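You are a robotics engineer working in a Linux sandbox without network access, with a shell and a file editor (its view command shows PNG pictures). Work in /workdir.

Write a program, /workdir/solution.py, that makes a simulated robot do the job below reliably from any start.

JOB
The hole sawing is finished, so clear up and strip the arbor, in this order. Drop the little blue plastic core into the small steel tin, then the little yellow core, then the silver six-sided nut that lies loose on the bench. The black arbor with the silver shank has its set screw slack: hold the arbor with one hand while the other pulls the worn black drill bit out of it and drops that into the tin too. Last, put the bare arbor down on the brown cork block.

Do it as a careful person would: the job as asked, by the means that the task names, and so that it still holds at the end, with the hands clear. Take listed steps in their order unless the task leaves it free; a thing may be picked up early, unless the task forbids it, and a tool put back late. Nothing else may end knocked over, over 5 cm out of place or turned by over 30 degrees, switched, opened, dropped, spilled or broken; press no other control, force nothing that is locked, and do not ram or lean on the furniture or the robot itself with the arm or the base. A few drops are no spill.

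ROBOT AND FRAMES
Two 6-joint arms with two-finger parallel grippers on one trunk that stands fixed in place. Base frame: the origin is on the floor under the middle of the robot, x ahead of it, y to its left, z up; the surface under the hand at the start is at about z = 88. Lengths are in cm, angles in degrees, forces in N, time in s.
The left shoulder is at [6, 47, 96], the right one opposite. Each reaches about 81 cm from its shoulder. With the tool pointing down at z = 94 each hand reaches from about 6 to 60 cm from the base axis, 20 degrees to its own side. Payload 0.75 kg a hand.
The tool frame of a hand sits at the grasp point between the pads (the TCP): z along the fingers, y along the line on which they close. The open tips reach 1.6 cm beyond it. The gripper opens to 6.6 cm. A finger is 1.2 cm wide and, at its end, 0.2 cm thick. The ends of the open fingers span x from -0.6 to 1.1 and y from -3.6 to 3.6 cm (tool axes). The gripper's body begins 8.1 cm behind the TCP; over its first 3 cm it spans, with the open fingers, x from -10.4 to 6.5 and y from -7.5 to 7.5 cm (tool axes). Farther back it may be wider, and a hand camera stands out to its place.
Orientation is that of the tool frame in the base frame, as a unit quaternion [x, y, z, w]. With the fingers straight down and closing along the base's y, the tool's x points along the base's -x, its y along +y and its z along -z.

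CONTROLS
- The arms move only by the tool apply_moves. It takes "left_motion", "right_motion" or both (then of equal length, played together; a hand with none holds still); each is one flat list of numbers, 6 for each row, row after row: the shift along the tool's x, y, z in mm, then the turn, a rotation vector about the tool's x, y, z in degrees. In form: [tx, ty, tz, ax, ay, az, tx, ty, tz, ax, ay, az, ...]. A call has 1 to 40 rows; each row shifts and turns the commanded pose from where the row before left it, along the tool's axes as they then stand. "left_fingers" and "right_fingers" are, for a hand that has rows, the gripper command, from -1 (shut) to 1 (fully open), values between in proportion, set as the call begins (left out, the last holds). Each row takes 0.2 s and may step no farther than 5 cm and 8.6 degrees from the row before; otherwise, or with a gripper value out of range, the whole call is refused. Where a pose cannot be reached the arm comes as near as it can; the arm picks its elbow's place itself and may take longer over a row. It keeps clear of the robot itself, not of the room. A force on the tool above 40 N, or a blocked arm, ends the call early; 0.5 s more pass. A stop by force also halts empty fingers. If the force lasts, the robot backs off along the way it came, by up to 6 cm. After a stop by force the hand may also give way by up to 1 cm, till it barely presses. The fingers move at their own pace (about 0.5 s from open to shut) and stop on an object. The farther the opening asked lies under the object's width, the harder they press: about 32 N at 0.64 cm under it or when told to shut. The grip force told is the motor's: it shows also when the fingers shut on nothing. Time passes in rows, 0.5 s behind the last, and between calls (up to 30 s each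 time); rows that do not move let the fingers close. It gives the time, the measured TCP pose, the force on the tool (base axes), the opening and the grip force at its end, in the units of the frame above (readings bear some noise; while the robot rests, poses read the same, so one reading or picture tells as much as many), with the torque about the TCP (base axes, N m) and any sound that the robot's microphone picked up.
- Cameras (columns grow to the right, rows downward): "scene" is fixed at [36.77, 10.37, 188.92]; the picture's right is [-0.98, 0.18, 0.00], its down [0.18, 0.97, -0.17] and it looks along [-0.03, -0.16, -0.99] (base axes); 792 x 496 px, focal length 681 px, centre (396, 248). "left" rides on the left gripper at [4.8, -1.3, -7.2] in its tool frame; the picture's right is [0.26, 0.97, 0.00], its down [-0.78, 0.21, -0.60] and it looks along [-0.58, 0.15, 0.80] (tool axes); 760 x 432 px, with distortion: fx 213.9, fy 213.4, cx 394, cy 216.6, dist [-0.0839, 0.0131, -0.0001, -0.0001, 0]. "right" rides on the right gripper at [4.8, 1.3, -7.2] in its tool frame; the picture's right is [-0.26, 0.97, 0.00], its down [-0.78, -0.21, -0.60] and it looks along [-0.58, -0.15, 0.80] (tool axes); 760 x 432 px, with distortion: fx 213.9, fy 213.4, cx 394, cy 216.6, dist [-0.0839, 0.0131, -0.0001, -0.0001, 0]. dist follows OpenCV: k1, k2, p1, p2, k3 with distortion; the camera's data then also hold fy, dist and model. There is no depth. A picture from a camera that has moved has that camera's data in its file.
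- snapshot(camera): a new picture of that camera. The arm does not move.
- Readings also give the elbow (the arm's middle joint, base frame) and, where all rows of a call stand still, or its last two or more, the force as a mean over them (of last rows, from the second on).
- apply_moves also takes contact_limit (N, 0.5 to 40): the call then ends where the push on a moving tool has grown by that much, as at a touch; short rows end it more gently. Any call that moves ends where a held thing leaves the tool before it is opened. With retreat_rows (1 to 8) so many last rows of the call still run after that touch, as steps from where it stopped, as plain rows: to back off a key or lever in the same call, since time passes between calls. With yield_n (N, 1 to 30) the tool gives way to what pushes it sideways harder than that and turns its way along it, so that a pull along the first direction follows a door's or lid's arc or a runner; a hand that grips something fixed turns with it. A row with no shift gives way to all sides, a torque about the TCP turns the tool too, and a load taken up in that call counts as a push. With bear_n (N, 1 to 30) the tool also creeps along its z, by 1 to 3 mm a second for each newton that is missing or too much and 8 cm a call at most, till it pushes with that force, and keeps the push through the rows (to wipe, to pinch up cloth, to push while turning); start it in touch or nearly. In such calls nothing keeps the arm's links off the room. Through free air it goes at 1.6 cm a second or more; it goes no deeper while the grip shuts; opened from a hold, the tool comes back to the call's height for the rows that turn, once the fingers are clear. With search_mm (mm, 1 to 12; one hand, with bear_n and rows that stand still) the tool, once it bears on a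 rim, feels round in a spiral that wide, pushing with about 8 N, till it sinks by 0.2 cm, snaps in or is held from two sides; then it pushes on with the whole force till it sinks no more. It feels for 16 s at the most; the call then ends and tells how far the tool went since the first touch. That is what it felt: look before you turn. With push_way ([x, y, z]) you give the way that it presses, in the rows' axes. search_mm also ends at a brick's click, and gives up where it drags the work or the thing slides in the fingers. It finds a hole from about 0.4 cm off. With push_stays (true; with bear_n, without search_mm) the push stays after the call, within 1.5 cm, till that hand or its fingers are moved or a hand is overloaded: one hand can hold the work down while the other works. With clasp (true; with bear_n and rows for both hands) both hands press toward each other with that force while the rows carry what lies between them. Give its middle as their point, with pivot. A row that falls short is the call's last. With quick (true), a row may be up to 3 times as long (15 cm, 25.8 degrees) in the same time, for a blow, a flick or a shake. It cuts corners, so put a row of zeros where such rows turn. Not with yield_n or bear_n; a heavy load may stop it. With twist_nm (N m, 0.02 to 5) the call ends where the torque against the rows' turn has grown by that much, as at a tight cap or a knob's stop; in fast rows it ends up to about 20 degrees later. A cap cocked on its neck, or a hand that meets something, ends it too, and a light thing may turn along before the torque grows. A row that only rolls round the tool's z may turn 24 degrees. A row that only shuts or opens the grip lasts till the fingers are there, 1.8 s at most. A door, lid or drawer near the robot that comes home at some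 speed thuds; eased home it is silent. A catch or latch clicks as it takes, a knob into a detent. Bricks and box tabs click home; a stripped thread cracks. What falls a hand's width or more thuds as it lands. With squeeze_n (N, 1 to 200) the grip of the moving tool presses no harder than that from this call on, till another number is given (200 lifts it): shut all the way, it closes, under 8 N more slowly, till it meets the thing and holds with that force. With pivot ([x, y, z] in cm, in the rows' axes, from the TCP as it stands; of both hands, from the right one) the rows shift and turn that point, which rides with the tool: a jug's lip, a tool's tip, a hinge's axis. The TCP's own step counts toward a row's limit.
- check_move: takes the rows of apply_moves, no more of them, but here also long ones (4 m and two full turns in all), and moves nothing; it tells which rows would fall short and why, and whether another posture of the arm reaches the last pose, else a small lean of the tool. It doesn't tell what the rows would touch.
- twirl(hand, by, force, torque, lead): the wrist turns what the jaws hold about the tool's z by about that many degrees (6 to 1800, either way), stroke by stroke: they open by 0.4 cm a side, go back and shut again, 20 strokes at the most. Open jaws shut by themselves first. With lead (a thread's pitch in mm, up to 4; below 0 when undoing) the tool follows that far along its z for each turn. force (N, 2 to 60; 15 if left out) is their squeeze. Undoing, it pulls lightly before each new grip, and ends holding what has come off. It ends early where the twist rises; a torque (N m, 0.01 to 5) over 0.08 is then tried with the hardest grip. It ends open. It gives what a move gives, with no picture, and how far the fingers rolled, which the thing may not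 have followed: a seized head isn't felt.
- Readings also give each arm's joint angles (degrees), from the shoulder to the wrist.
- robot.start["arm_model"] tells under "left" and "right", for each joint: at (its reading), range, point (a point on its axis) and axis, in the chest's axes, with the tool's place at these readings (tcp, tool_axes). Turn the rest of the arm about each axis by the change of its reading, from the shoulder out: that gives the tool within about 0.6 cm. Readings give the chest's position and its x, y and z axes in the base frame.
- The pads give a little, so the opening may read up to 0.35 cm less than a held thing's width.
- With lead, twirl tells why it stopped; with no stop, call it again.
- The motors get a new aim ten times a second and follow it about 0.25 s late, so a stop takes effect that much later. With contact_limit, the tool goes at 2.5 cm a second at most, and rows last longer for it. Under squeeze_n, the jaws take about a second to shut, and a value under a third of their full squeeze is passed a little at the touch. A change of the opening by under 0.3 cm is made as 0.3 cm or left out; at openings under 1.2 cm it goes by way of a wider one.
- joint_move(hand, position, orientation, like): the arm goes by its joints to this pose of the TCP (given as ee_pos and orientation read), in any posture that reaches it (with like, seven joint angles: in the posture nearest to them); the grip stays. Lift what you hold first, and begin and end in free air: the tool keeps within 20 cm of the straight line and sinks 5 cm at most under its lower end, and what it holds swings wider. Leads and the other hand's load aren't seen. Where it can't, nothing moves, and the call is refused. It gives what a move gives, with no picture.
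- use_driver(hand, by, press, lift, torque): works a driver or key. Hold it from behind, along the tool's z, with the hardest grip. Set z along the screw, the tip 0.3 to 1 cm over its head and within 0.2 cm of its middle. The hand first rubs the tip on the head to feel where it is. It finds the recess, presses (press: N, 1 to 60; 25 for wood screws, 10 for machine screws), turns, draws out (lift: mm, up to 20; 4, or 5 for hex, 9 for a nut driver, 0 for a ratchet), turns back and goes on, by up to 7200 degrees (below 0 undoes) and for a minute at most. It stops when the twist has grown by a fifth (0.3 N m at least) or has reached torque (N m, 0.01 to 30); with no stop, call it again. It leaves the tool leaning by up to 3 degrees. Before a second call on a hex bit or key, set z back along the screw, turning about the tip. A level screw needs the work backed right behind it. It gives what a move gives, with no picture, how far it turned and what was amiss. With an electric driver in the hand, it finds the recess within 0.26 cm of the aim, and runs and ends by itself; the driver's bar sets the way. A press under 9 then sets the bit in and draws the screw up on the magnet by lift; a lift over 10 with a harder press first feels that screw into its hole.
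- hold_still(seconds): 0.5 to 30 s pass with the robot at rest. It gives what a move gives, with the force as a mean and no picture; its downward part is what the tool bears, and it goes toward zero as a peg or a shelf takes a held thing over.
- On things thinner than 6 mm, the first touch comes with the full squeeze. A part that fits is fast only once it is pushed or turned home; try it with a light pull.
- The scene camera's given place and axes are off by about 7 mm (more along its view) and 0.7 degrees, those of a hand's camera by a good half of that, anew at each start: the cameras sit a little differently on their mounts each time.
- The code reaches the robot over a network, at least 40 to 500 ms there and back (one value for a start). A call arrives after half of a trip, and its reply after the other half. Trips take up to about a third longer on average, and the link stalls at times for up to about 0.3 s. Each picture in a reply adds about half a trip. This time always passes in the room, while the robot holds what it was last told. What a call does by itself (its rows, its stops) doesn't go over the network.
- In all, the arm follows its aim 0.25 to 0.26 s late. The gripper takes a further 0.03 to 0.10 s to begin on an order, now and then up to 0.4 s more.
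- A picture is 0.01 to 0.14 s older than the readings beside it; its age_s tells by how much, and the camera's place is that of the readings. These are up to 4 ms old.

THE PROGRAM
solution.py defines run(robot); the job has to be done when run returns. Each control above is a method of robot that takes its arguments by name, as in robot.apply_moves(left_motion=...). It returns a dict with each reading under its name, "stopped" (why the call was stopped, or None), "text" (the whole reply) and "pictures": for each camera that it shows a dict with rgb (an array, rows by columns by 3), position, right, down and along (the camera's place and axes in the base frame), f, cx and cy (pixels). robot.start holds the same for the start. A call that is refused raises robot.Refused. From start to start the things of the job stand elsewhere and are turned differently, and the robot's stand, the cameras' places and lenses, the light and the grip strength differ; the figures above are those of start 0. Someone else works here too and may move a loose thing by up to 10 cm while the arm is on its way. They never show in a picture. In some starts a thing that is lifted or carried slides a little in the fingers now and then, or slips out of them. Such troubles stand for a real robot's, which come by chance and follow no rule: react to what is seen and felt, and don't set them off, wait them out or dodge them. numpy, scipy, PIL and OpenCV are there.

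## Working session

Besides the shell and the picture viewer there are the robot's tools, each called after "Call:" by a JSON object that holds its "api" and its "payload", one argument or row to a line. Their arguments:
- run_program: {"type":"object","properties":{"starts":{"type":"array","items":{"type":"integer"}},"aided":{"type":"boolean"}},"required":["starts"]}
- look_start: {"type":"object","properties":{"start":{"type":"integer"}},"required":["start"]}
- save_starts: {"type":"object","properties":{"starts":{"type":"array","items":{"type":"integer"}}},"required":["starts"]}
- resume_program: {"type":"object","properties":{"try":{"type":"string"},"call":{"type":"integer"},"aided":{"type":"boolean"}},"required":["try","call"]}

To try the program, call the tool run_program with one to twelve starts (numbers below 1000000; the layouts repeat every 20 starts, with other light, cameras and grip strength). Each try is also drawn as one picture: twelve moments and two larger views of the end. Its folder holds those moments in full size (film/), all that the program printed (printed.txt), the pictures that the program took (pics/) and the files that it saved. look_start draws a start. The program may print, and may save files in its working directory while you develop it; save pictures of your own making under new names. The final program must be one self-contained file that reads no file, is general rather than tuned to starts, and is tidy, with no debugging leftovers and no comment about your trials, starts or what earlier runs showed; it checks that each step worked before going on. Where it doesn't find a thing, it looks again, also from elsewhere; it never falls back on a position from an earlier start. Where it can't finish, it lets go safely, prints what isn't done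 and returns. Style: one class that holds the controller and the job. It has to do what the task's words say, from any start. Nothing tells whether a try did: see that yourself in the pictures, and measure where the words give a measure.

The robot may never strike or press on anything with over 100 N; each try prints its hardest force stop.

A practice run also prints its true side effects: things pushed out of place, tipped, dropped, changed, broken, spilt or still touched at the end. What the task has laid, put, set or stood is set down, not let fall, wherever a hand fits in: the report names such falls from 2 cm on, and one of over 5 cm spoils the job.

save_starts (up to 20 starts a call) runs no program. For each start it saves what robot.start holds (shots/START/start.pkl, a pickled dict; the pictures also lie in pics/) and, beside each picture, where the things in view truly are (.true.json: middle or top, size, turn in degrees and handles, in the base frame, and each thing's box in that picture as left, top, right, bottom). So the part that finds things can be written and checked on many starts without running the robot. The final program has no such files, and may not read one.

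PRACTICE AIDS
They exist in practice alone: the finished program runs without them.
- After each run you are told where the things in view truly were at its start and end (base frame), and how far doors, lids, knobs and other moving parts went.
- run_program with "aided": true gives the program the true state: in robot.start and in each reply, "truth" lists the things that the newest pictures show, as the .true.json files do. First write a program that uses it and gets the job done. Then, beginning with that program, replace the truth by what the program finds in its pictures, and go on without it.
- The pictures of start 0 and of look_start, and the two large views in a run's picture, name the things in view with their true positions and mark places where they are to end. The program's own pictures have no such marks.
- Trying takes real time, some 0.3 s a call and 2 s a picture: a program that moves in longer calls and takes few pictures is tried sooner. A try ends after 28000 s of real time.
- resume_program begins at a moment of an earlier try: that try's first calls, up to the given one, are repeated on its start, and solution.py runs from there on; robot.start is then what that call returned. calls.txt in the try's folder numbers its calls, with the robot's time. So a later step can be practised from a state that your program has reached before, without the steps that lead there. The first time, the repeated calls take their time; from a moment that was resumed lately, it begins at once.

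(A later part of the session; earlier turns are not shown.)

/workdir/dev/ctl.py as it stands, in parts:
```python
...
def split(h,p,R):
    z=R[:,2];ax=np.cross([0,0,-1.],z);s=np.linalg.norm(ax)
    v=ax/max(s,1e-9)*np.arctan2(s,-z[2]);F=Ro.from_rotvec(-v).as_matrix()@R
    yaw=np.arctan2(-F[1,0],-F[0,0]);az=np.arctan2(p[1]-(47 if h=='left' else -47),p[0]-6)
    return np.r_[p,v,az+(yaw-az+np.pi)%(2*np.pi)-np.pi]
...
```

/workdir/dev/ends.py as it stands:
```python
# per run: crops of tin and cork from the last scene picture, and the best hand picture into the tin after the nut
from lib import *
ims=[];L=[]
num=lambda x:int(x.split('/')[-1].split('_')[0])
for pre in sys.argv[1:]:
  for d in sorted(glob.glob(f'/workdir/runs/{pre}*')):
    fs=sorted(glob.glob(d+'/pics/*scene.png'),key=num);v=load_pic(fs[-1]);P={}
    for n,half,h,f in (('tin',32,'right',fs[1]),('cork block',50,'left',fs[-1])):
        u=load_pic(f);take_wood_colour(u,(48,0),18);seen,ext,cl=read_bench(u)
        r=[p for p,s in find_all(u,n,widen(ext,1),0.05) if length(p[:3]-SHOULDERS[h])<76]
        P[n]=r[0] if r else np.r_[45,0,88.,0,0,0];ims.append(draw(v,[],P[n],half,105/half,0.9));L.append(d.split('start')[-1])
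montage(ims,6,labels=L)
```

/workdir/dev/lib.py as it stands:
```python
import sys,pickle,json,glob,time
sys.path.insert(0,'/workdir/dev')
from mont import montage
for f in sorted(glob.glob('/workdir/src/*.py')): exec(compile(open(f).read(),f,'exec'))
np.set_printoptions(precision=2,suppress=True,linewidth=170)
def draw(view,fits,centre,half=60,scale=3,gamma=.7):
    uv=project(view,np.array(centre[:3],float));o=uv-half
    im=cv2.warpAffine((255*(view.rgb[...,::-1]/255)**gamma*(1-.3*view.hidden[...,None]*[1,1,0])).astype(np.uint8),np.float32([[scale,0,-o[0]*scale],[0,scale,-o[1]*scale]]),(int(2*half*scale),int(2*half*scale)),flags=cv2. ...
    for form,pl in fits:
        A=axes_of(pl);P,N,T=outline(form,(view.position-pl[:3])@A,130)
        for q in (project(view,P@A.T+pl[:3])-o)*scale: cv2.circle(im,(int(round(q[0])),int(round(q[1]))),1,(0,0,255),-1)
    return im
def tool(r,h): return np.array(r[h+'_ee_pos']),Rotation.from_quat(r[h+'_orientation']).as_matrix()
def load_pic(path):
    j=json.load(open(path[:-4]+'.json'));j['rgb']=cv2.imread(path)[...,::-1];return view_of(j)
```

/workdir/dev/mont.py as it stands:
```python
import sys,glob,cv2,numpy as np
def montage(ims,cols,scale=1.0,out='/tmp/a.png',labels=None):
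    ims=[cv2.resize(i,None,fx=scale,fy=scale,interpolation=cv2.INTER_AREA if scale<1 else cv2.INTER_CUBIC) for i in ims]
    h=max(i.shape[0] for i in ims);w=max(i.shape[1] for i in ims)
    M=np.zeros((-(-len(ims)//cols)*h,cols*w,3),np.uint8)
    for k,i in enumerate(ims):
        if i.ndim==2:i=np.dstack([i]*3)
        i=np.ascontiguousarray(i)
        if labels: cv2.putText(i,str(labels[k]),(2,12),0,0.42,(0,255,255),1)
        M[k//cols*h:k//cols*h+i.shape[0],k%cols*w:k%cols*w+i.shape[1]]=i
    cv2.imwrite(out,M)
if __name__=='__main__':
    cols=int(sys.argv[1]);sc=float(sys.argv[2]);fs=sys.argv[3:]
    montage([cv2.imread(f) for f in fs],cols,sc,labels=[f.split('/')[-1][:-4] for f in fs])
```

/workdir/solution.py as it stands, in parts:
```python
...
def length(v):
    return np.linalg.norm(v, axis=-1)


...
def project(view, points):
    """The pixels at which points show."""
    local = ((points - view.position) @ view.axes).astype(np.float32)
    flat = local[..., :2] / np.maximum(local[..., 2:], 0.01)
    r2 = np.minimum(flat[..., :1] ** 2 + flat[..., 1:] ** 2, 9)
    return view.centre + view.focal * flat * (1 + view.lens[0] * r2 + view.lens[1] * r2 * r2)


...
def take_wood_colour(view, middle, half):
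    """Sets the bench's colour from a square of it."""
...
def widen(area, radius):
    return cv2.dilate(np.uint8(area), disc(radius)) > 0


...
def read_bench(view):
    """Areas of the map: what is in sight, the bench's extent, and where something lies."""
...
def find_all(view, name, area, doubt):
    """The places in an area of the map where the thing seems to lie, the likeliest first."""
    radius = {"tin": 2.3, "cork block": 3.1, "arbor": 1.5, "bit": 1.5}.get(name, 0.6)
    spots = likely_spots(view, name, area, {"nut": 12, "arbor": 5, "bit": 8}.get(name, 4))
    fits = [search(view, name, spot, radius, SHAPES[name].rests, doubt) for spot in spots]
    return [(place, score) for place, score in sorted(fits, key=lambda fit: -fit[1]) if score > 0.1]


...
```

Call:
{"api": "run_program", "payload": {
  "starts": [1200,3401,5602,7803,9004,11205,13406,15607,17808,19009]
}}

```text
start 1200: the program ran to its end; ended at 334 s after 184 calls; force stops 0; side effects: none; picture: runs/022_start1200/film.png
truly, at the start (base frame, cm): plastic core offcut middle [34.6, -10.8, 89.0], turned 109.0 degrees; small tin middle [56.2, -21.9, 91.0], turned 9.0 degrees; plastic core offcut middle [45.0, -27.5, 89.0], turned 12.0 degrees; arbor nut middle [29.9, -11.9, 88.3], turned -174.0 degrees; drill arbor middle [50.0, -9.0, 89.4], turned 0.0 degrees; worn pilot drill bit middle [50.0, -13.3, 90.2], turned 0.0 degrees; sanding block middle [34.9, 15.5, 89.5], turned 140.0 degrees; arbor set screw middle [50.0, -9.5, 90.9], turned to 540.0 degrees (shut 0.0, open 540.0); nut middle [55.0, -20.4, 88.8], turned 29.0 degrees; nut middle [55.5, -23.7, 88.8], turned 49.0 degrees; nut middle [58.1, -21.6, 88.8], turned 9.0 degrees; steel washer middle [60.0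, 0.0, 88.1], turned -90.0 degrees; ball bearing middle [60.0, 19.0, 88.5], turned -90.0 degrees; loose bearing's inner race middle [60.0, 19.0, 88.5], turned to -0.0 degrees (shut 0.0, open 360.0); steel washer middle [61.2, -3.7, 88.1], turned -90.0 degrees; steel washer middle [60.0, -7.4, 88.1], turned -90.0 degrees
truly, at the end (base frame, cm): plastic core offcut middle [57.4, -23.6, 89.3], turned -80.0 degrees; small tin middle [56.2, -21.9, 91.0], turned 9.0 degrees; plastic core offcut middle [56.5, -20.9, 89.3], turned 166.0 degrees; arbor nut middle [55.3, -21.8, 89.6], turned 64.0 degrees; drill arbor middle [35.4, 16.3, 92.3], turned 72.0 degrees; worn pilot drill bit middle [56.3, -22.2, 91.5], turned 135.0 degrees; sanding block middle [34.9, 15.5, 89.5], turned 140.0 degrees; arbor set screw middle [36.3, 16.8, 93.6], turned to 540.0 degrees (shut 0.0, open 540.0)
truly, parts that move: arbor set screw turns from 0 (shut) to 540 (open) degrees: 540 at the start, 540 to 540 on the way, 540 at the end; loose bearing's inner race turns from 0 (shut) to 360 (open) degrees: -0 at the start, -0 to -0 on the way, -0 at the end; fixings drawer slides from 0 (shut) to 340 (open) mm: 0 at the start, 0 to 0 on the way, 0 at the end; bit drawer slides from 0 (shut) to 340 (open) mm: 0 at the start, 0 to 0 on the way, 0 at the end
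Trying again: the right hand has lost sight of the yellow core

start 3401: the program ran to its end; ended at 236 s after 156 calls; force stops 0; side effects: none; picture: runs/022_start3401/film.png
truly, at the start (base frame, cm): plastic core offcut middle [29.5, -10.3, 89.0], turned -113.0 degrees; small tin middle [49.9, -11.7, 91.0], turned -98.0 degrees; plastic core offcut middle [39.2, -0.7, 89.0], turned -7.0 degrees; arbor nut middle [25.8, 7.1, 88.3], turned 6.0 degrees; drill arbor middle [45.0, 6.0, 89.4], turned 0.0 degrees; worn pilot drill bit middle [45.0, 1.7, 90.2], turned 0.0 degrees; sanding block middle [37.2, 36.1, 89.5], turned 28.0 degrees; arbor set screw middle [45.0, 5.5, 90.9], turned to 540.0 degrees (shut 0.0, open 540.0); nut middle [48.4, -10.5, 88.8], turned -58.0 degrees; nut middle [49.6, -13.6, 88.8], turned -98.0 degrees; nut middle [51.7, -11.0, 88.8], turned -78.0 degrees; steel washer middle [55.0, 15.0, 88.1], turned -90.0 degrees; steel washer middle [55.0, 7.6, 88.1], turned -90.0 degrees; steel washer middle [56.2, 11.3, 88.1], turned -90.0 degrees; ball bearing middle [55.0, 34.0, 88.5], turned -90.0 degrees; loose bearing's inner race middle [55.0, 34.0, 88.5], turned to -0.0 degrees (shut 0.0, open 360.0)
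truly, at the end (base frame, cm): plastic core offcut middle [49.6, -11.5, 89.3], turned -121.0 degrees; small tin middle [49.7, -11.4, 91.0], turned -99.0 degrees; plastic core offcut middle [48.5, -13.3, 90.1], turned 161.0 degrees; arbor nut middle [50.1, -9.3, 89.4], turned -73.0 degrees; drill arbor middle [37.0, 36.1, 92.3], turned 114.0 degrees; worn pilot drill bit middle [49.3, -11.5, 92.0], turned 158.0 degrees; sanding block middle [37.2, 36.2, 89.5], turned 28.0 degrees; arbor set screw middle [37.3, 37.0, 93.6], turned to 540.0 degrees (shut 0.0, open 540.0); nut middle [48.1, -10.2, 88.8], turned -58.0 degrees; nut middle [49.4, -13.4, 88.8], turned -99.0 degrees; fixings drawer middle [43.8, -16.0, 74.9], slid to 0.0 (shut 0.0, open 34.0); nut middle [51.7, -10.7, 88.8], turned -82.0 degrees
truly, parts that move: arbor set screw turns from 0 (shut) to 540 (open) degrees: 540 at the start, 540 to 540 on the way, 540 at the end; loose bearing's inner race turns from 0 (shut) to 360 (open) degrees: -0 at the start, -0 to -0 on the way, -0 at the end; fixings drawer slides from 0 (shut) to 340 (open) mm: 0 at the start, 0 to 0 on the way, 0 at the end

start 5602: the program ran to its end; ended at 288 s after 181 calls; force stops 0; side effects: none; picture: runs/022_start5602/film.png
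truly, at the start (base frame, cm): plastic core offcut middle [43.2, -17.6, 89.0], turned -140.0 degrees; small tin middle [56.6, -23.5, 91.0], turned 108.0 degrees; plastic core offcut middle [39.0, -7.7, 89.0], turned 116.0 degrees; arbor nut middle [48.3, 0.7, 88.3], turned -150.0 degrees; drill arbor middle [50.0, -9.0, 89.4], turned 0.0 degrees; worn pilot drill bit middle [50.0, -13.3, 90.2], turned 0.0 degrees; sanding block middle [44.9, 15.5, 89.5], turned 177.0 degrees; nut middle [55.3, -24.9, 88.8], turned 128.0 degrees; steel washer middle [60.0, 0.0, 88.1], turned -90.0 degrees; nut middle [58.5, -23.9, 88.8], turned 148.0 degrees; loose bearing's inner race middle [60.0, 19.0, 88.5], turned to -0.0 degrees (shut 0.0, open 360.0); ball bearing middle [60.0, 19.0, 88.5], turned -90.0 degrees; steel washer middle [61.2, -3.7, 88.1], turned -90.0 degrees; steel washer middle [60.0, -7.4, 88.1], turned -90.0 degrees
truly, at the end (base frame, cm): plastic core offcut middle [57.1, -22.9, 89.3], turned 145.0 degrees; small tin middle [56.6, -23.5, 91.0], turned 108.0 degrees; plastic core offcut middle [57.1, -25.6, 89.3], turned 177.0 degrees; arbor nut middle [54.6, -23.3, 89.2], turned -140.0 degrees; drill arbor middle [44.2, 15.5, 92.4], turned 89.0 degrees; worn pilot drill bit middle [56.2, -24.0, 91.8], turned 85.0 degrees; sanding block middle [44.9, 15.5, 89.5], turned 177.0 degrees; arbor set screw middle [44.7, 15.5, 93.9], turned to 540.0 degrees (shut 0.0, open 540.0)
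truly, parts that move: loose bearing's inner race turns from 0 (shut) to 360 (open) degrees: -0 at the start, -0 to -0 on the way, -0 at the end; fixings drawer slides from 0 (shut) to 340 (open) mm: 0 at the start, 0 to 0 on the way, 0 at the end; drill vice handle turns from 0 (shut) to 1800 (open) degrees: 0 at the start, 0 to 0 on the way, 0 at the end; sanding disc turns from 0 (shut) to 360 (open) degrees: 0 at the start, 0 to 0 on the way, 0 at the end; arbor set screw turns from 0 (shut) to 540 (open) degrees: 540 at the start, 540 to 540 on the way, 540 at the end; bit drawer slides from 0 (shut) to 340 (open) mm: 0 at the start, 0 to 0 on the way, 0 at the end

start 7803: the program ran to its end; ended at 273 s after 174 calls; force stops 0; side effects: none; picture: runs/022_start7803/film.png
truly, at the start (base frame, cm): plastic core offcut middle [29.3, -2.8, 89.0], turned -25.0 degrees; small tin middle [53.4, -30.1, 91.0], turned -133.0 degrees; plastic core offcut middle [54.0, -8.6, 89.0], turned 78.0 degrees; arbor nut middle [44.7, -7.9, 88.3], turned -89.0 degrees; drill arbor middle [50.0, -9.0, 89.4], turned 0.0 degrees; worn pilot drill bit middle [50.0, -13.3, 90.2], turned 0.0 degrees; sanding block middle [42.5, 21.2, 89.5], turned 153.0 degrees; arbor set screw middle [50.0, -9.5, 90.9], turned to 540.0 degrees (shut 0.0, open 540.0); nut middle [52.8, -28.3, 88.8], turned -93.0 degrees; nut middle [52.1, -31.5, 88.8], turned -133.0 degrees; nut middle [55.2, -30.5, 88.8], turned -113.0 degrees; steel washer middle [60.0, 0.0, 88.1], turned -90.0 degrees; ball bearing middle [60.0, 19.0, 88.5], turned -90.0 degrees; loose bearing's inner race middle [60.0, 19.0, 88.5], turned to -0.0 degrees (shut 0.0, open 360.0); steel washer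 middle [61.2, -3.7, 88.1], turned -90.0 degrees; steel washer middle [60.0, -7.4, 88.1], turned -90.0 degrees
truly, at the end (base frame, cm): plastic core offcut middle [51.3, -29.4, 89.3], turned 146.0 degrees; small tin middle [53.4, -30.1, 91.0], turned -133.0 degrees; plastic core offcut middle [53.8, -32.2, 89.3], turned 67.0 degrees; arbor nut middle [53.5, -30.3, 89.5], turned -73.0 degrees; drill arbor middle [42.2, 21.0, 92.3], turned 77.0 degrees; worn pilot drill bit middle [52.8, -30.4, 91.9], turned 178.0 degrees; sanding block middle [42.5, 21.2, 89.5], turned 153.0 degrees; arbor set screw middle [42.7, 20.2, 93.6], turned to 540.0 degrees (shut 0.0, open 540.0); nut middle [52.0, -31.5, 88.8], turned -134.0 degrees; nut middle [52.8, -28.2, 88.8], turned -94.0 degrees
truly, parts that move: arbor set screw turns from 0 (shut) to 540 (open) degrees: 540 at the start, 540 to 540 on the way, 540 at the end; loose bearing's inner race turns from 0 (shut) to 360 (open) degrees: -0 at the start, -0 to -0 on the way, -0 at the end; bit drawer slides from 0 (shut) to 340 (open) mm: 0 at the start, 0 to 0 on the way, 0 at the end; fixings drawer slides from 0 (shut) to 340 (open) mm: 0 at the start, 0 to 0 on the way, 0 at the end; drill vice handle turns from 0 (shut) to 1800 (open) degrees: 0 at the start, 0 to 0 on the way, 0 at the end; press ram slides from 0 (shut) to 60 (open) mm: -0 at the start, -0 to -0 on the way, -0 at the end

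start 9004: the program ran to its end; ended at 223 s after 148 calls; force stops 0; side effects: none; picture: runs/022_start9004/film.png
truly, at the start (base frame, cm): plastic core offcut middle [23.8, -8.1, 89.0], turned -58.0 degrees; small tin middle [52.2, -17.8, 91.0], turned -76.0 degrees; plastic core offcut middle [45.7, 4.0, 89.0], turned 101.0 degrees; arbor nut middle [39.0, 3.5, 88.3], turned -96.0 degrees; drill arbor middle [45.0, -4.0, 89.4], turned 0.0 degrees; worn pilot drill bit middle [45.0, -8.3, 90.2], turned 0.0 degrees; sanding block middle [42.5, 25.1, 89.5], turned 30.0 degrees; arbor set screw middle [45.0, -4.5, 90.9], turned to 540.0 degrees (shut 0.0, open 540.0); nut middle [50.4, -17.3, 88.8], turned -36.0 degrees; nut middle [52.7, -19.7, 88.8], turned -76.0 degrees; nut middle [53.6, -16.5, 88.8], turned -56.0 degrees; steel washer middle [55.0, 5.0, 88.1], turned -90.0 degrees; steel washer middle [55.0, -2.4, 88.1], turned -90.0 degrees; steel washer middle [56.2, 1.3, 88.1], turned -90.0 degrees; loose bearing's inner race middle [55.0, 24.0, 88.5], turned to -0.0 degrees (shut 0.0, open 360.0); ball bearing middle [55.0, 24.0, 88.5], turned -90.0 degrees
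truly, at the end (base frame, cm): plastic core offcut middle [54.4, -18.5, 89.3], turned -18.0 degrees; small tin middle [52.2, -17.8, 91.0], turned -76.0 degrees; plastic core offcut middle [50.5, -19.1, 89.3], turned 102.0 degrees; arbor nut middle [52.2, -15.8, 89.3], turned 21.0 degrees; drill arbor middle [43.6, 25.4, 92.4], turned -51.0 degrees; worn pilot drill bit middle [50.6, -17.0, 92.6], turned 116.0 degrees; sanding block middle [42.5, 25.1, 89.5], turned 30.0 degrees; arbor set screw middle [43.2, 25.0, 93.9], turned to 540.0 degrees (shut 0.0, open 540.0); nut middle [50.1, -17.3, 88.8], turned -38.0 degrees; nut middle [52.6, -20.1, 88.8], turned -72.0 degrees; fixings drawer middle [43.8, -26.0, 74.9], slid to 0.0 (shut 0.0, open 34.0)
truly, parts that move: arbor set screw turns from 0 (shut) to 540 (open) degrees: 540 at the start, 540 to 540 on the way, 540 at the end; loose bearing's inner race turns from 0 (shut) to 360 (open) degrees: -0 at the start, -0 to -0 on the way, -0 at the end; fixings drawer slides from 0 (shut) to 340 (open) mm: 0 at the start, 0 to 0 on the way, 0 at the end; bit drawer slides from 0 (shut) to 340 (open) mm: 0 at the start, 0 to 0 on the way, 0 at the end; fitted bearing's inner race turns from 0 (shut) to 360 (open) degrees: -0 at the start, -0 to -0 on the way, -0 at the end

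start 11205: the program ran to its end; ended at 261 s after 172 calls; force stops 0; side effects: none; picture: runs/022_start11205/film.png
truly, at the start (base frame, cm): plastic core offcut middle [29.2, -21.6, 89.0], turned 64.0 degrees; small tin middle [53.2, -23.5, 91.0], turned 13.0 degrees; plastic core offcut middle [34.9, -5.2, 89.0], turned 172.0 degrees; arbor nut middle [32.4, -13.3, 88.3], turned -115.0 degrees; drill arbor middle [50.0, -9.0, 89.4], turned 0.0 degrees; worn pilot drill bit middle [50.0, -13.3, 90.2], turned 0.0 degrees; sanding block middle [48.5, 2.0, 89.5], turned 8.0 degrees; nut middle [52.6, -25.3, 88.8], turned 53.0 degrees; nut middle [55.1, -23.1, 88.8], turned 13.0 degrees; steel washer middle [60.0, 0.0, 88.1], turned -90.0 degrees; ball bearing middle [60.0, 19.0, 88.5], turned -90.0 degrees; loose bearing's inner race middle [60.0, 19.0, 88.5], turned to -0.0 degrees (shut 0.0, open 360.0); steel washer middle [61.2, -3.7, 88.1], turned -90.0 degrees; steel washer middle [60.0, -7.4, 88.1], turned -90.0 degrees; fixings drawer middle [48.8, -31.0, 74.9], slid to 0.0 (shut 0.0, open 34.0)
truly, at the end (base frame, cm): small tin middle [53.2, -23.5, 91.0], turned 13.0 degrees; plastic core offcut middle [53.5, -24.0, 89.7], turned -144.0 degrees; arbor nut middle [53.9, -25.8, 89.6], turned -150.0 degrees; drill arbor middle [48.0, 2.1, 92.4], turned 62.0 degrees; worn pilot drill bit middle [52.9, -23.4, 91.5], turned 133.0 degrees; sanding block middle [48.5, 2.0, 89.5], turned 8.0 degrees; arbor set screw middle [48.4, 1.8, 93.9], turned to 540.0 degrees (shut 0.0, open 540.0); nut middle [52.6, -25.3, 88.8], turned 53.0 degrees
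truly, parts that move: loose bearing's inner race turns from 0 (shut) to 360 (open) degrees: -0 at the start, -0 to -0 on the way, -0 at the end; fixings drawer slides from 0 (shut) to 340 (open) mm: 0 at the start, 0 to 0 on the way, 0 at the end; drill vice handle turns from 0 (shut) to 1800 (open) degrees: 0 at the start, 0 to 0 on the way, 0 at the end; bit drawer slides from 0 (shut) to 340 (open) mm: 0 at the start, 0 to 0 on the way, 0 at the end; arbor set screw turns from 0 (shut) to 540 (open) degrees: 540 at the start, 540 to 540 on the way, 540 at the end

start 13406: the program ran to its end; ended at 248 s after 148 calls; force stops 0; side effects: none; picture: runs/022_start13406/film.png
truly, at the start (base frame, cm): plastic core offcut middle [30.7, -13.2, 89.0], turned -97.0 degrees; small tin middle [50.0, -21.1, 91.0], turned 19.0 degrees; plastic core offcut middle [44.6, 3.8, 89.0], turned 161.0 degrees; arbor nut middle [39.0, -4.8, 88.3], turned 169.0 degrees; drill arbor middle [45.0, -4.0, 89.4], turned 0.0 degrees; worn pilot drill bit middle [45.0, -8.3, 90.2], turned 0.0 degrees; sanding block middle [39.2, 18.3, 89.5], turned 168.0 degrees; nut middle [49.6, -23.0, 88.8], turned 59.0 degrees; nut middle [51.8, -20.5, 88.8], turned 19.0 degrees; steel washer middle [55.0, 5.0, 88.1], turned -90.0 degrees; steel washer middle [55.0, -2.4, 88.1], turned -90.0 degrees; steel washer middle [56.2, 1.3, 88.1], turned -90.0 degrees; loose bearing's inner race middle [55.0, 24.0, 88.5], turned to -0.0 degrees (shut 0.0, open 360.0); ball bearing middle [55.0, 24.0, 88.5], turned -90.0 degrees; yellow carriage wheel middle [60.0, -29.0, 89.5], turned 0.0 degrees; fixings drawer middle [43.8, -26.0, 74.9], slid to 0.0 (shut 0.0, open 34.0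)
truly, at the end (base frame, cm): plastic core offcut middle [51.8, -22.8, 89.4], turned 73.0 degrees; small tin middle [50.0, -21.1, 91.0], turned 19.0 degrees; plastic core offcut middle [47.9, -21.3, 89.7], turned -101.0 degrees; arbor nut middle [50.2, -21.2, 89.4], turned 161.0 degrees; drill arbor middle [39.3, 18.3, 92.3], turned 77.0 degrees; worn pilot drill bit middle [49.5, -21.7, 91.7], turned 88.0 degrees; sanding block middle [39.2, 18.3, 89.5], turned 168.0 degrees; arbor set screw middle [40.1, 18.8, 93.6], turned to 540.0 degrees (shut 0.0, open 540.0); nut middle [49.6, -23.0, 88.8], turned 59.0 degrees; bit drawer middle [43.8, 26.0, 74.9], slid to 0.0 (shut 0.0, open 34.0); nut middle [52.4, -20.3, 88.8], turned 23.0 degrees; fixings drawer middle [43.8, -26.0, 74.9], slid to 0.0 (shut 0.0, open 34.0)
truly, parts that move: loose bearing's inner race turns from 0 (shut) to 360 (open) degrees: -0 at the start, -0 to -0 on the way, -0 at the end; fixings drawer slides from 0 (shut) to 340 (open) mm: 0 at the start, 0 to 0 on the way, 0 at the end; bit drawer slides from 0 (shut) to 340 (open) mm: 0 at the start, 0 to 0 on the way, 0 at the end; arbor set screw turns from 0 (shut) to 540 (open) degrees: 540 at the start, 540 to 540 on the way, 540 at the end; drill vice handle turns from 0 (shut) to 1800 (open) degrees: 0 at the start, 0 to 0 on the way, 0 at the end

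start 15607: the program ran to its end; ended at 249 s after 139 calls; force stops 0; side effects: none; picture: runs/022_start15607/film.png
truly, at the start (base frame, cm): plastic core offcut middle [37.6, -1.3, 89.0], turned -128.0 degrees; small tin middle [47.9, -22.4, 91.0], turned 115.0 degrees; plastic core offcut middle [38.6, -6.0, 89.0], turned 110.0 degrees; arbor nut middle [26.2, 2.4, 88.3], turned 4.0 degrees; drill arbor middle [45.0, -4.0, 89.4], turned 0.0 degrees; worn pilot drill bit middle [45.0, -8.3, 90.2], turned 0.0 degrees; sanding block middle [48.8, 14.4, 89.5], turned -35.0 degrees; arbor set screw middle [45.0, -4.5, 90.9], turned to 540.0 degrees (shut 0.0, open 540.0); nut middle [47.1, -20.7, 88.8], turned 115.0 degrees; nut middle [46.8, -24.0, 88.8], turned 135.0 degrees; nut middle [49.8, -22.6, 88.8], turned 155.0 degrees; steel washer middle [55.0, 5.0, 88.1], turned -90.0 degrees; loose bearing's inner race middle [55.0, 24.0, 88.5], turned to -0.0 degrees (shut 0.0, open 360.0); ball bearing middle [55.0, 24.0, 88.5], turned -90.0 degrees; steel washer middle [55.0, -2.4, 88.1], turned -90.0 degrees; steel washer middle [56.2, 1.3, 88.1], turned -90.0 degrees
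truly, at the end (base frame, cm): plastic core offcut middle [45.8, -22.2, 89.3], turned 142.0 degrees; small tin middle [47.9, -22.4, 91.0], turned 115.0 degrees; plastic core offcut middle [48.7, -24.3, 89.3], turned 83.0 degrees; arbor nut middle [48.7, -20.5, 89.2], turned -76.0 degrees; drill arbor middle [48.7, 13.8, 92.3], turned 78.0 degrees; worn pilot drill bit middle [47.0, -22.9, 92.0], turned 96.0 degrees; sanding block middle [48.8, 14.4, 89.5], turned -35.0 degrees; nut middle [46.8, -24.0, 88.8], turned 135.0 degrees; nut middle [47.1, -20.7, 88.8], turned 115.0 degrees; arbor set screw middle [49.2, 13.0, 93.6], turned to 540.0 degrees (shut 0.0, open 540.0); nut middle [49.9, -22.6, 88.8], turned 155.0 degrees; fixings drawer middle [43.8, -26.0, 74.9], slid to 0.0 (shut 0.0, open 34.0); bit drawer middle [43.8, 26.0, 74.9], slid to 0.0 (shut 0.0, open 34.0)
truly, parts that move: arbor set screw turns from 0 (shut) to 540 (open) degrees: 540 at the start, 540 to 540 on the way, 540 at the end; loose bearing's inner race turns from 0 (shut) to 360 (open) degrees: -0 at the start, -0 to -0 on the way, -0 at the end; bit drawer slides from 0 (shut) to 340 (open) mm: 0 at the start, 0 to 0 on the way, 0 at the end; fixings drawer slides from 0 (shut) to 340 (open) mm: 0 at the start, 0 to 0 on the way, 0 at the end

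start 17808: the program ran to its end; ended at 256 s after 150 calls; force stops 0; side effects: none; picture: runs/022_start17808/film.png
truly, at the start (base frame, cm): plastic core offcut middle [30.9, -7.5, 89.0], turned 83.0 degrees; small tin middle [57.1, -12.0, 91.0], turned -121.0 degrees; plastic core offcut middle [40.5, 7.5, 89.0], turned 107.0 degrees; arbor nut middle [36.0, -3.3, 88.3], turned -22.0 degrees; drill arbor middle [50.0, 1.0, 89.4], turned 0.0 degrees; worn pilot drill bit middle [50.0, -3.3, 90.2], turned 0.0 degrees; sanding block middle [33.4, 25.1, 89.5], turned 79.0 degrees; nut middle [56.2, -10.3, 88.8], turned -81.0 degrees; nut middle [56.1, -13.6, 88.8], turned -121.0 degrees; nut middle [59.0, -12.0, 88.8], turned -101.0 degrees; steel washer middle [60.0, 10.0, 88.1], turned -90.0 degrees; steel washer middle [60.0, 2.6, 88.1], turned -90.0 degrees; steel washer middle [61.2, 6.3, 88.1], turned -90.0 degrees; fixings drawer middle [48.8, -21.0, 74.9], slid to 0.0 (shut 0.0, open 34.0)
truly, at the end (base frame, cm): plastic core offcut middle [58.0, -13.9, 89.3], turned 12.0 degrees; small tin middle [57.1, -12.0, 91.0], turned -121.0 degrees; plastic core offcut middle [55.0, -11.9, 89.3], turned -49.0 degrees; arbor nut middle [57.1, -11.8, 89.6], turned 50.0 degrees; drill arbor middle [33.6, 24.9, 92.3], turned 180.0 degrees; worn pilot drill bit middle [56.3, -12.8, 92.0], turned 82.0 degrees; sanding block middle [33.4, 25.1, 89.5], turned 79.0 degrees; arbor set screw middle [34.3, 25.5, 93.6], turned to 540.0 degrees (shut 0.0, open 540.0)
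truly, parts that move: fixings drawer slides from 0 (shut) to 340 (open) mm: 0 at the start, 0 to 0 on the way, 0 at the end; arbor set screw turns from 0 (shut) to 540 (open) degrees: 540 at the start, 540 to 540 on the way, 540 at the end; loose bearing's inner race turns from 0 (shut) to 360 (open) degrees: -0 at the start, -0 to -0 on the way, -0 at the end; bit drawer slides from 0 (shut) to 340 (open) mm: 0 at the start, 0 to 0 on the way, 0 at the end

start 19009: the program ran to its end; ended at 270 s after 150 calls; force stops 0; side effects: none; picture: runs/022_start19009/film.png
truly, at the start (base frame, cm): plastic core offcut middle [29.5, -11.1, 89.0], turned 68.0 degrees; small tin middle [53.7, -20.3, 91.0], turned -168.0 degrees; plastic core offcut middle [45.6, -0.1, 89.0], turned 78.0 degrees; arbor nut middle [37.9, 10.4, 88.3], turned -77.0 degrees; drill arbor middle [50.0, 1.0, 89.4], turned 0.0 degrees; worn pilot drill bit middle [50.0, -3.3, 90.2], turned 0.0 degrees; sanding block middle [37.6, 21.4, 89.5], turned -123.0 degrees; nut middle [51.8, -20.7, 88.8], turned -168.0 degrees; nut middle [54.3, -18.5, 88.8], turned -128.0 degrees; nut middle [55.0, -21.7, 88.8], turned -148.0 degrees; steel washer middle [60.0, 10.0, 88.1], turned -90.0 degrees; steel washer middle [60.0, 2.6, 88.1], turned -90.0 degrees; steel washer middle [61.2, 6.3, 88.1], turned -90.0 degrees; ball bearing middle [60.0, 29.0, 88.5], turned -90.0 degrees; loose bearing's inner race middle [60.0, 29.0, 88.5], turned to -0.0 degrees (shut 0.0, open 360.0)
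truly, at the end (base frame, cm): plastic core offcut middle [56.2, -20.1, 89.4], turned -57.0 degrees; small tin middle [53.8, -20.3, 91.0], turned -168.0 degrees; plastic core offcut middle [53.2, -22.3, 89.8], turned 157.0 degrees; arbor nut middle [53.5, -20.3, 89.5], turned -77.0 degrees; drill arbor middle [37.3, 21.3, 92.3], turned 143.0 degrees; worn pilot drill bit middle [52.5, -20.1, 91.9], turned 102.0 degrees; sanding block middle [37.6, 21.4, 89.5], turned -123.0 degrees; arbor set screw middle [37.1, 22.2, 93.6], turned to 540.0 degrees (shut 0.0, open 540.0); nut middle [51.9, -20.7, 88.8], turned -168.0 degrees
truly, parts that move: loose bearing's inner race turns from 0 (shut) to 360 (open) degrees: -0 at the start, -0 to -0 on the way, -0 at the end; fixings drawer slides from 0 (shut) to 340 (open) mm: 0 at the start, 0 to 0 on the way, 0 at the end; drill vice handle turns from 0 (shut) to 1800 (open) degrees: 0 at the start, 0 to 0 on the way, 0 at the end; arbor set screw turns from 0 (shut) to 540 (open) degrees: 540 at the start, 540 to 540 on the way, 540 at the end; bit drawer slides from 0 (shut) to 340 (open) mm: 0 at the start, 0 to 0 on the way, 0 at the end
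```

```bash
cd /workdir/dev && export OMP_NUM_THREADS=1 && python3 ends.py 022 && cp /tmp/a.png /tmp/b.png && python3 - <<'E'
from lib import *
num=lambda x:int(x.split('/')[-1].split('_')[0])
out=[]
for f in sorted(glob.glob('/workdir/runs/022_start1200/pics/*scene.png'),key=num)[1:8]:
    v=load_pic(f);take_wood_colour(v,(48,0),18);seen,ext,cl=read_bench(v)
    r=[(p,s) for p,s in find_all(v,'yellow core',widen(ext,1),0.05) if s>0.6]
    if r: out.append((num(f),r[0][0][:2].round(1).tolist()))
print(out)
d='/workdir/runs/022_start11205';ims=[];L=[]
for f in sorted(glob.glob(d+'/pics/*scene.png'),key=num)[2::2]:
    ims.append(draw(load_pic(f),[],np.r_[53.5,-24,92.],34,3,.9));L.append(str(num(f)))
for f in sorted(glob.glob(d+'/pics/*right.png'),key=num):
    w=load_pic(f)
    if length((w.position-[53.2,-23.5,0])[:2])<11 and num(f)>50 and (abs(project(w,np.r_[53.2,-23.5,91.])-w.centre)<220).all(): ims.append(draw(w,[],np.r_[53.2,-23.5,91.],68,1.5,.7));L.append('h'+str(num(f)))
montage(ims,6,labels=L)
E
cd ..; cmp solution.py runs/022_start1200/solution.py && echo same; grep -nEi "start [0-9]|trial|debug|truth|pickle|open\(" solution.py
```

```text
[(7, [43.1, -26.9]), (8, [43.1, -26.9]), (40, [43.1, -26.9]), (41, [43.1, -26.9]), (50, [34.1, -25.3])]
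same
```

View /tmp/a.png

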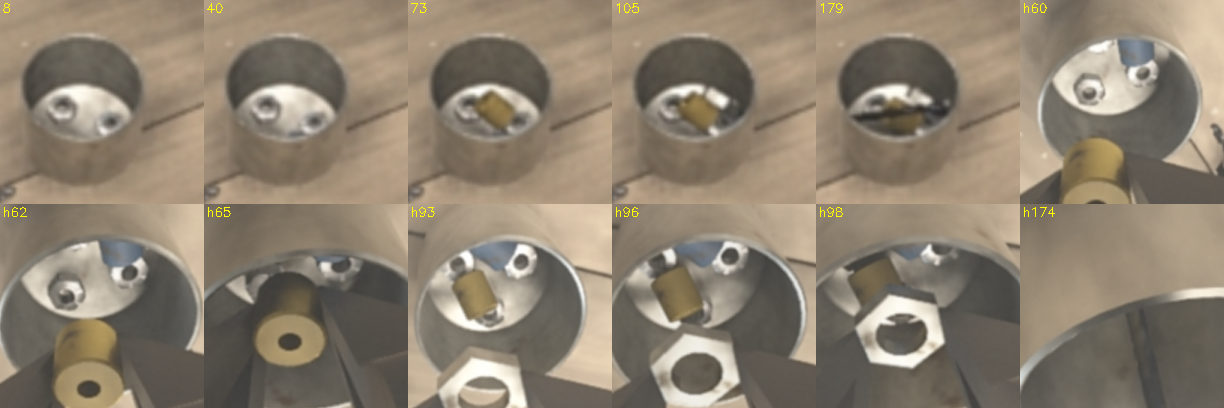

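View /tmp/b.png

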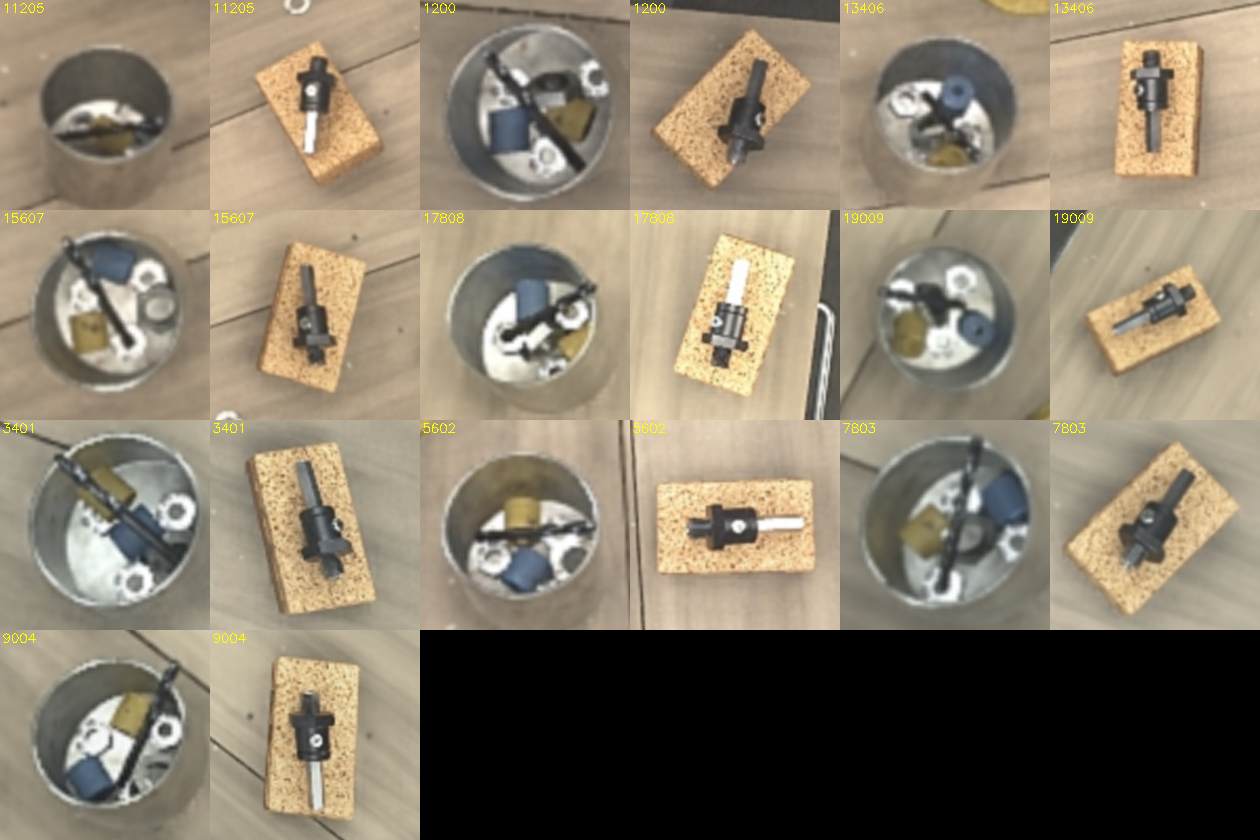

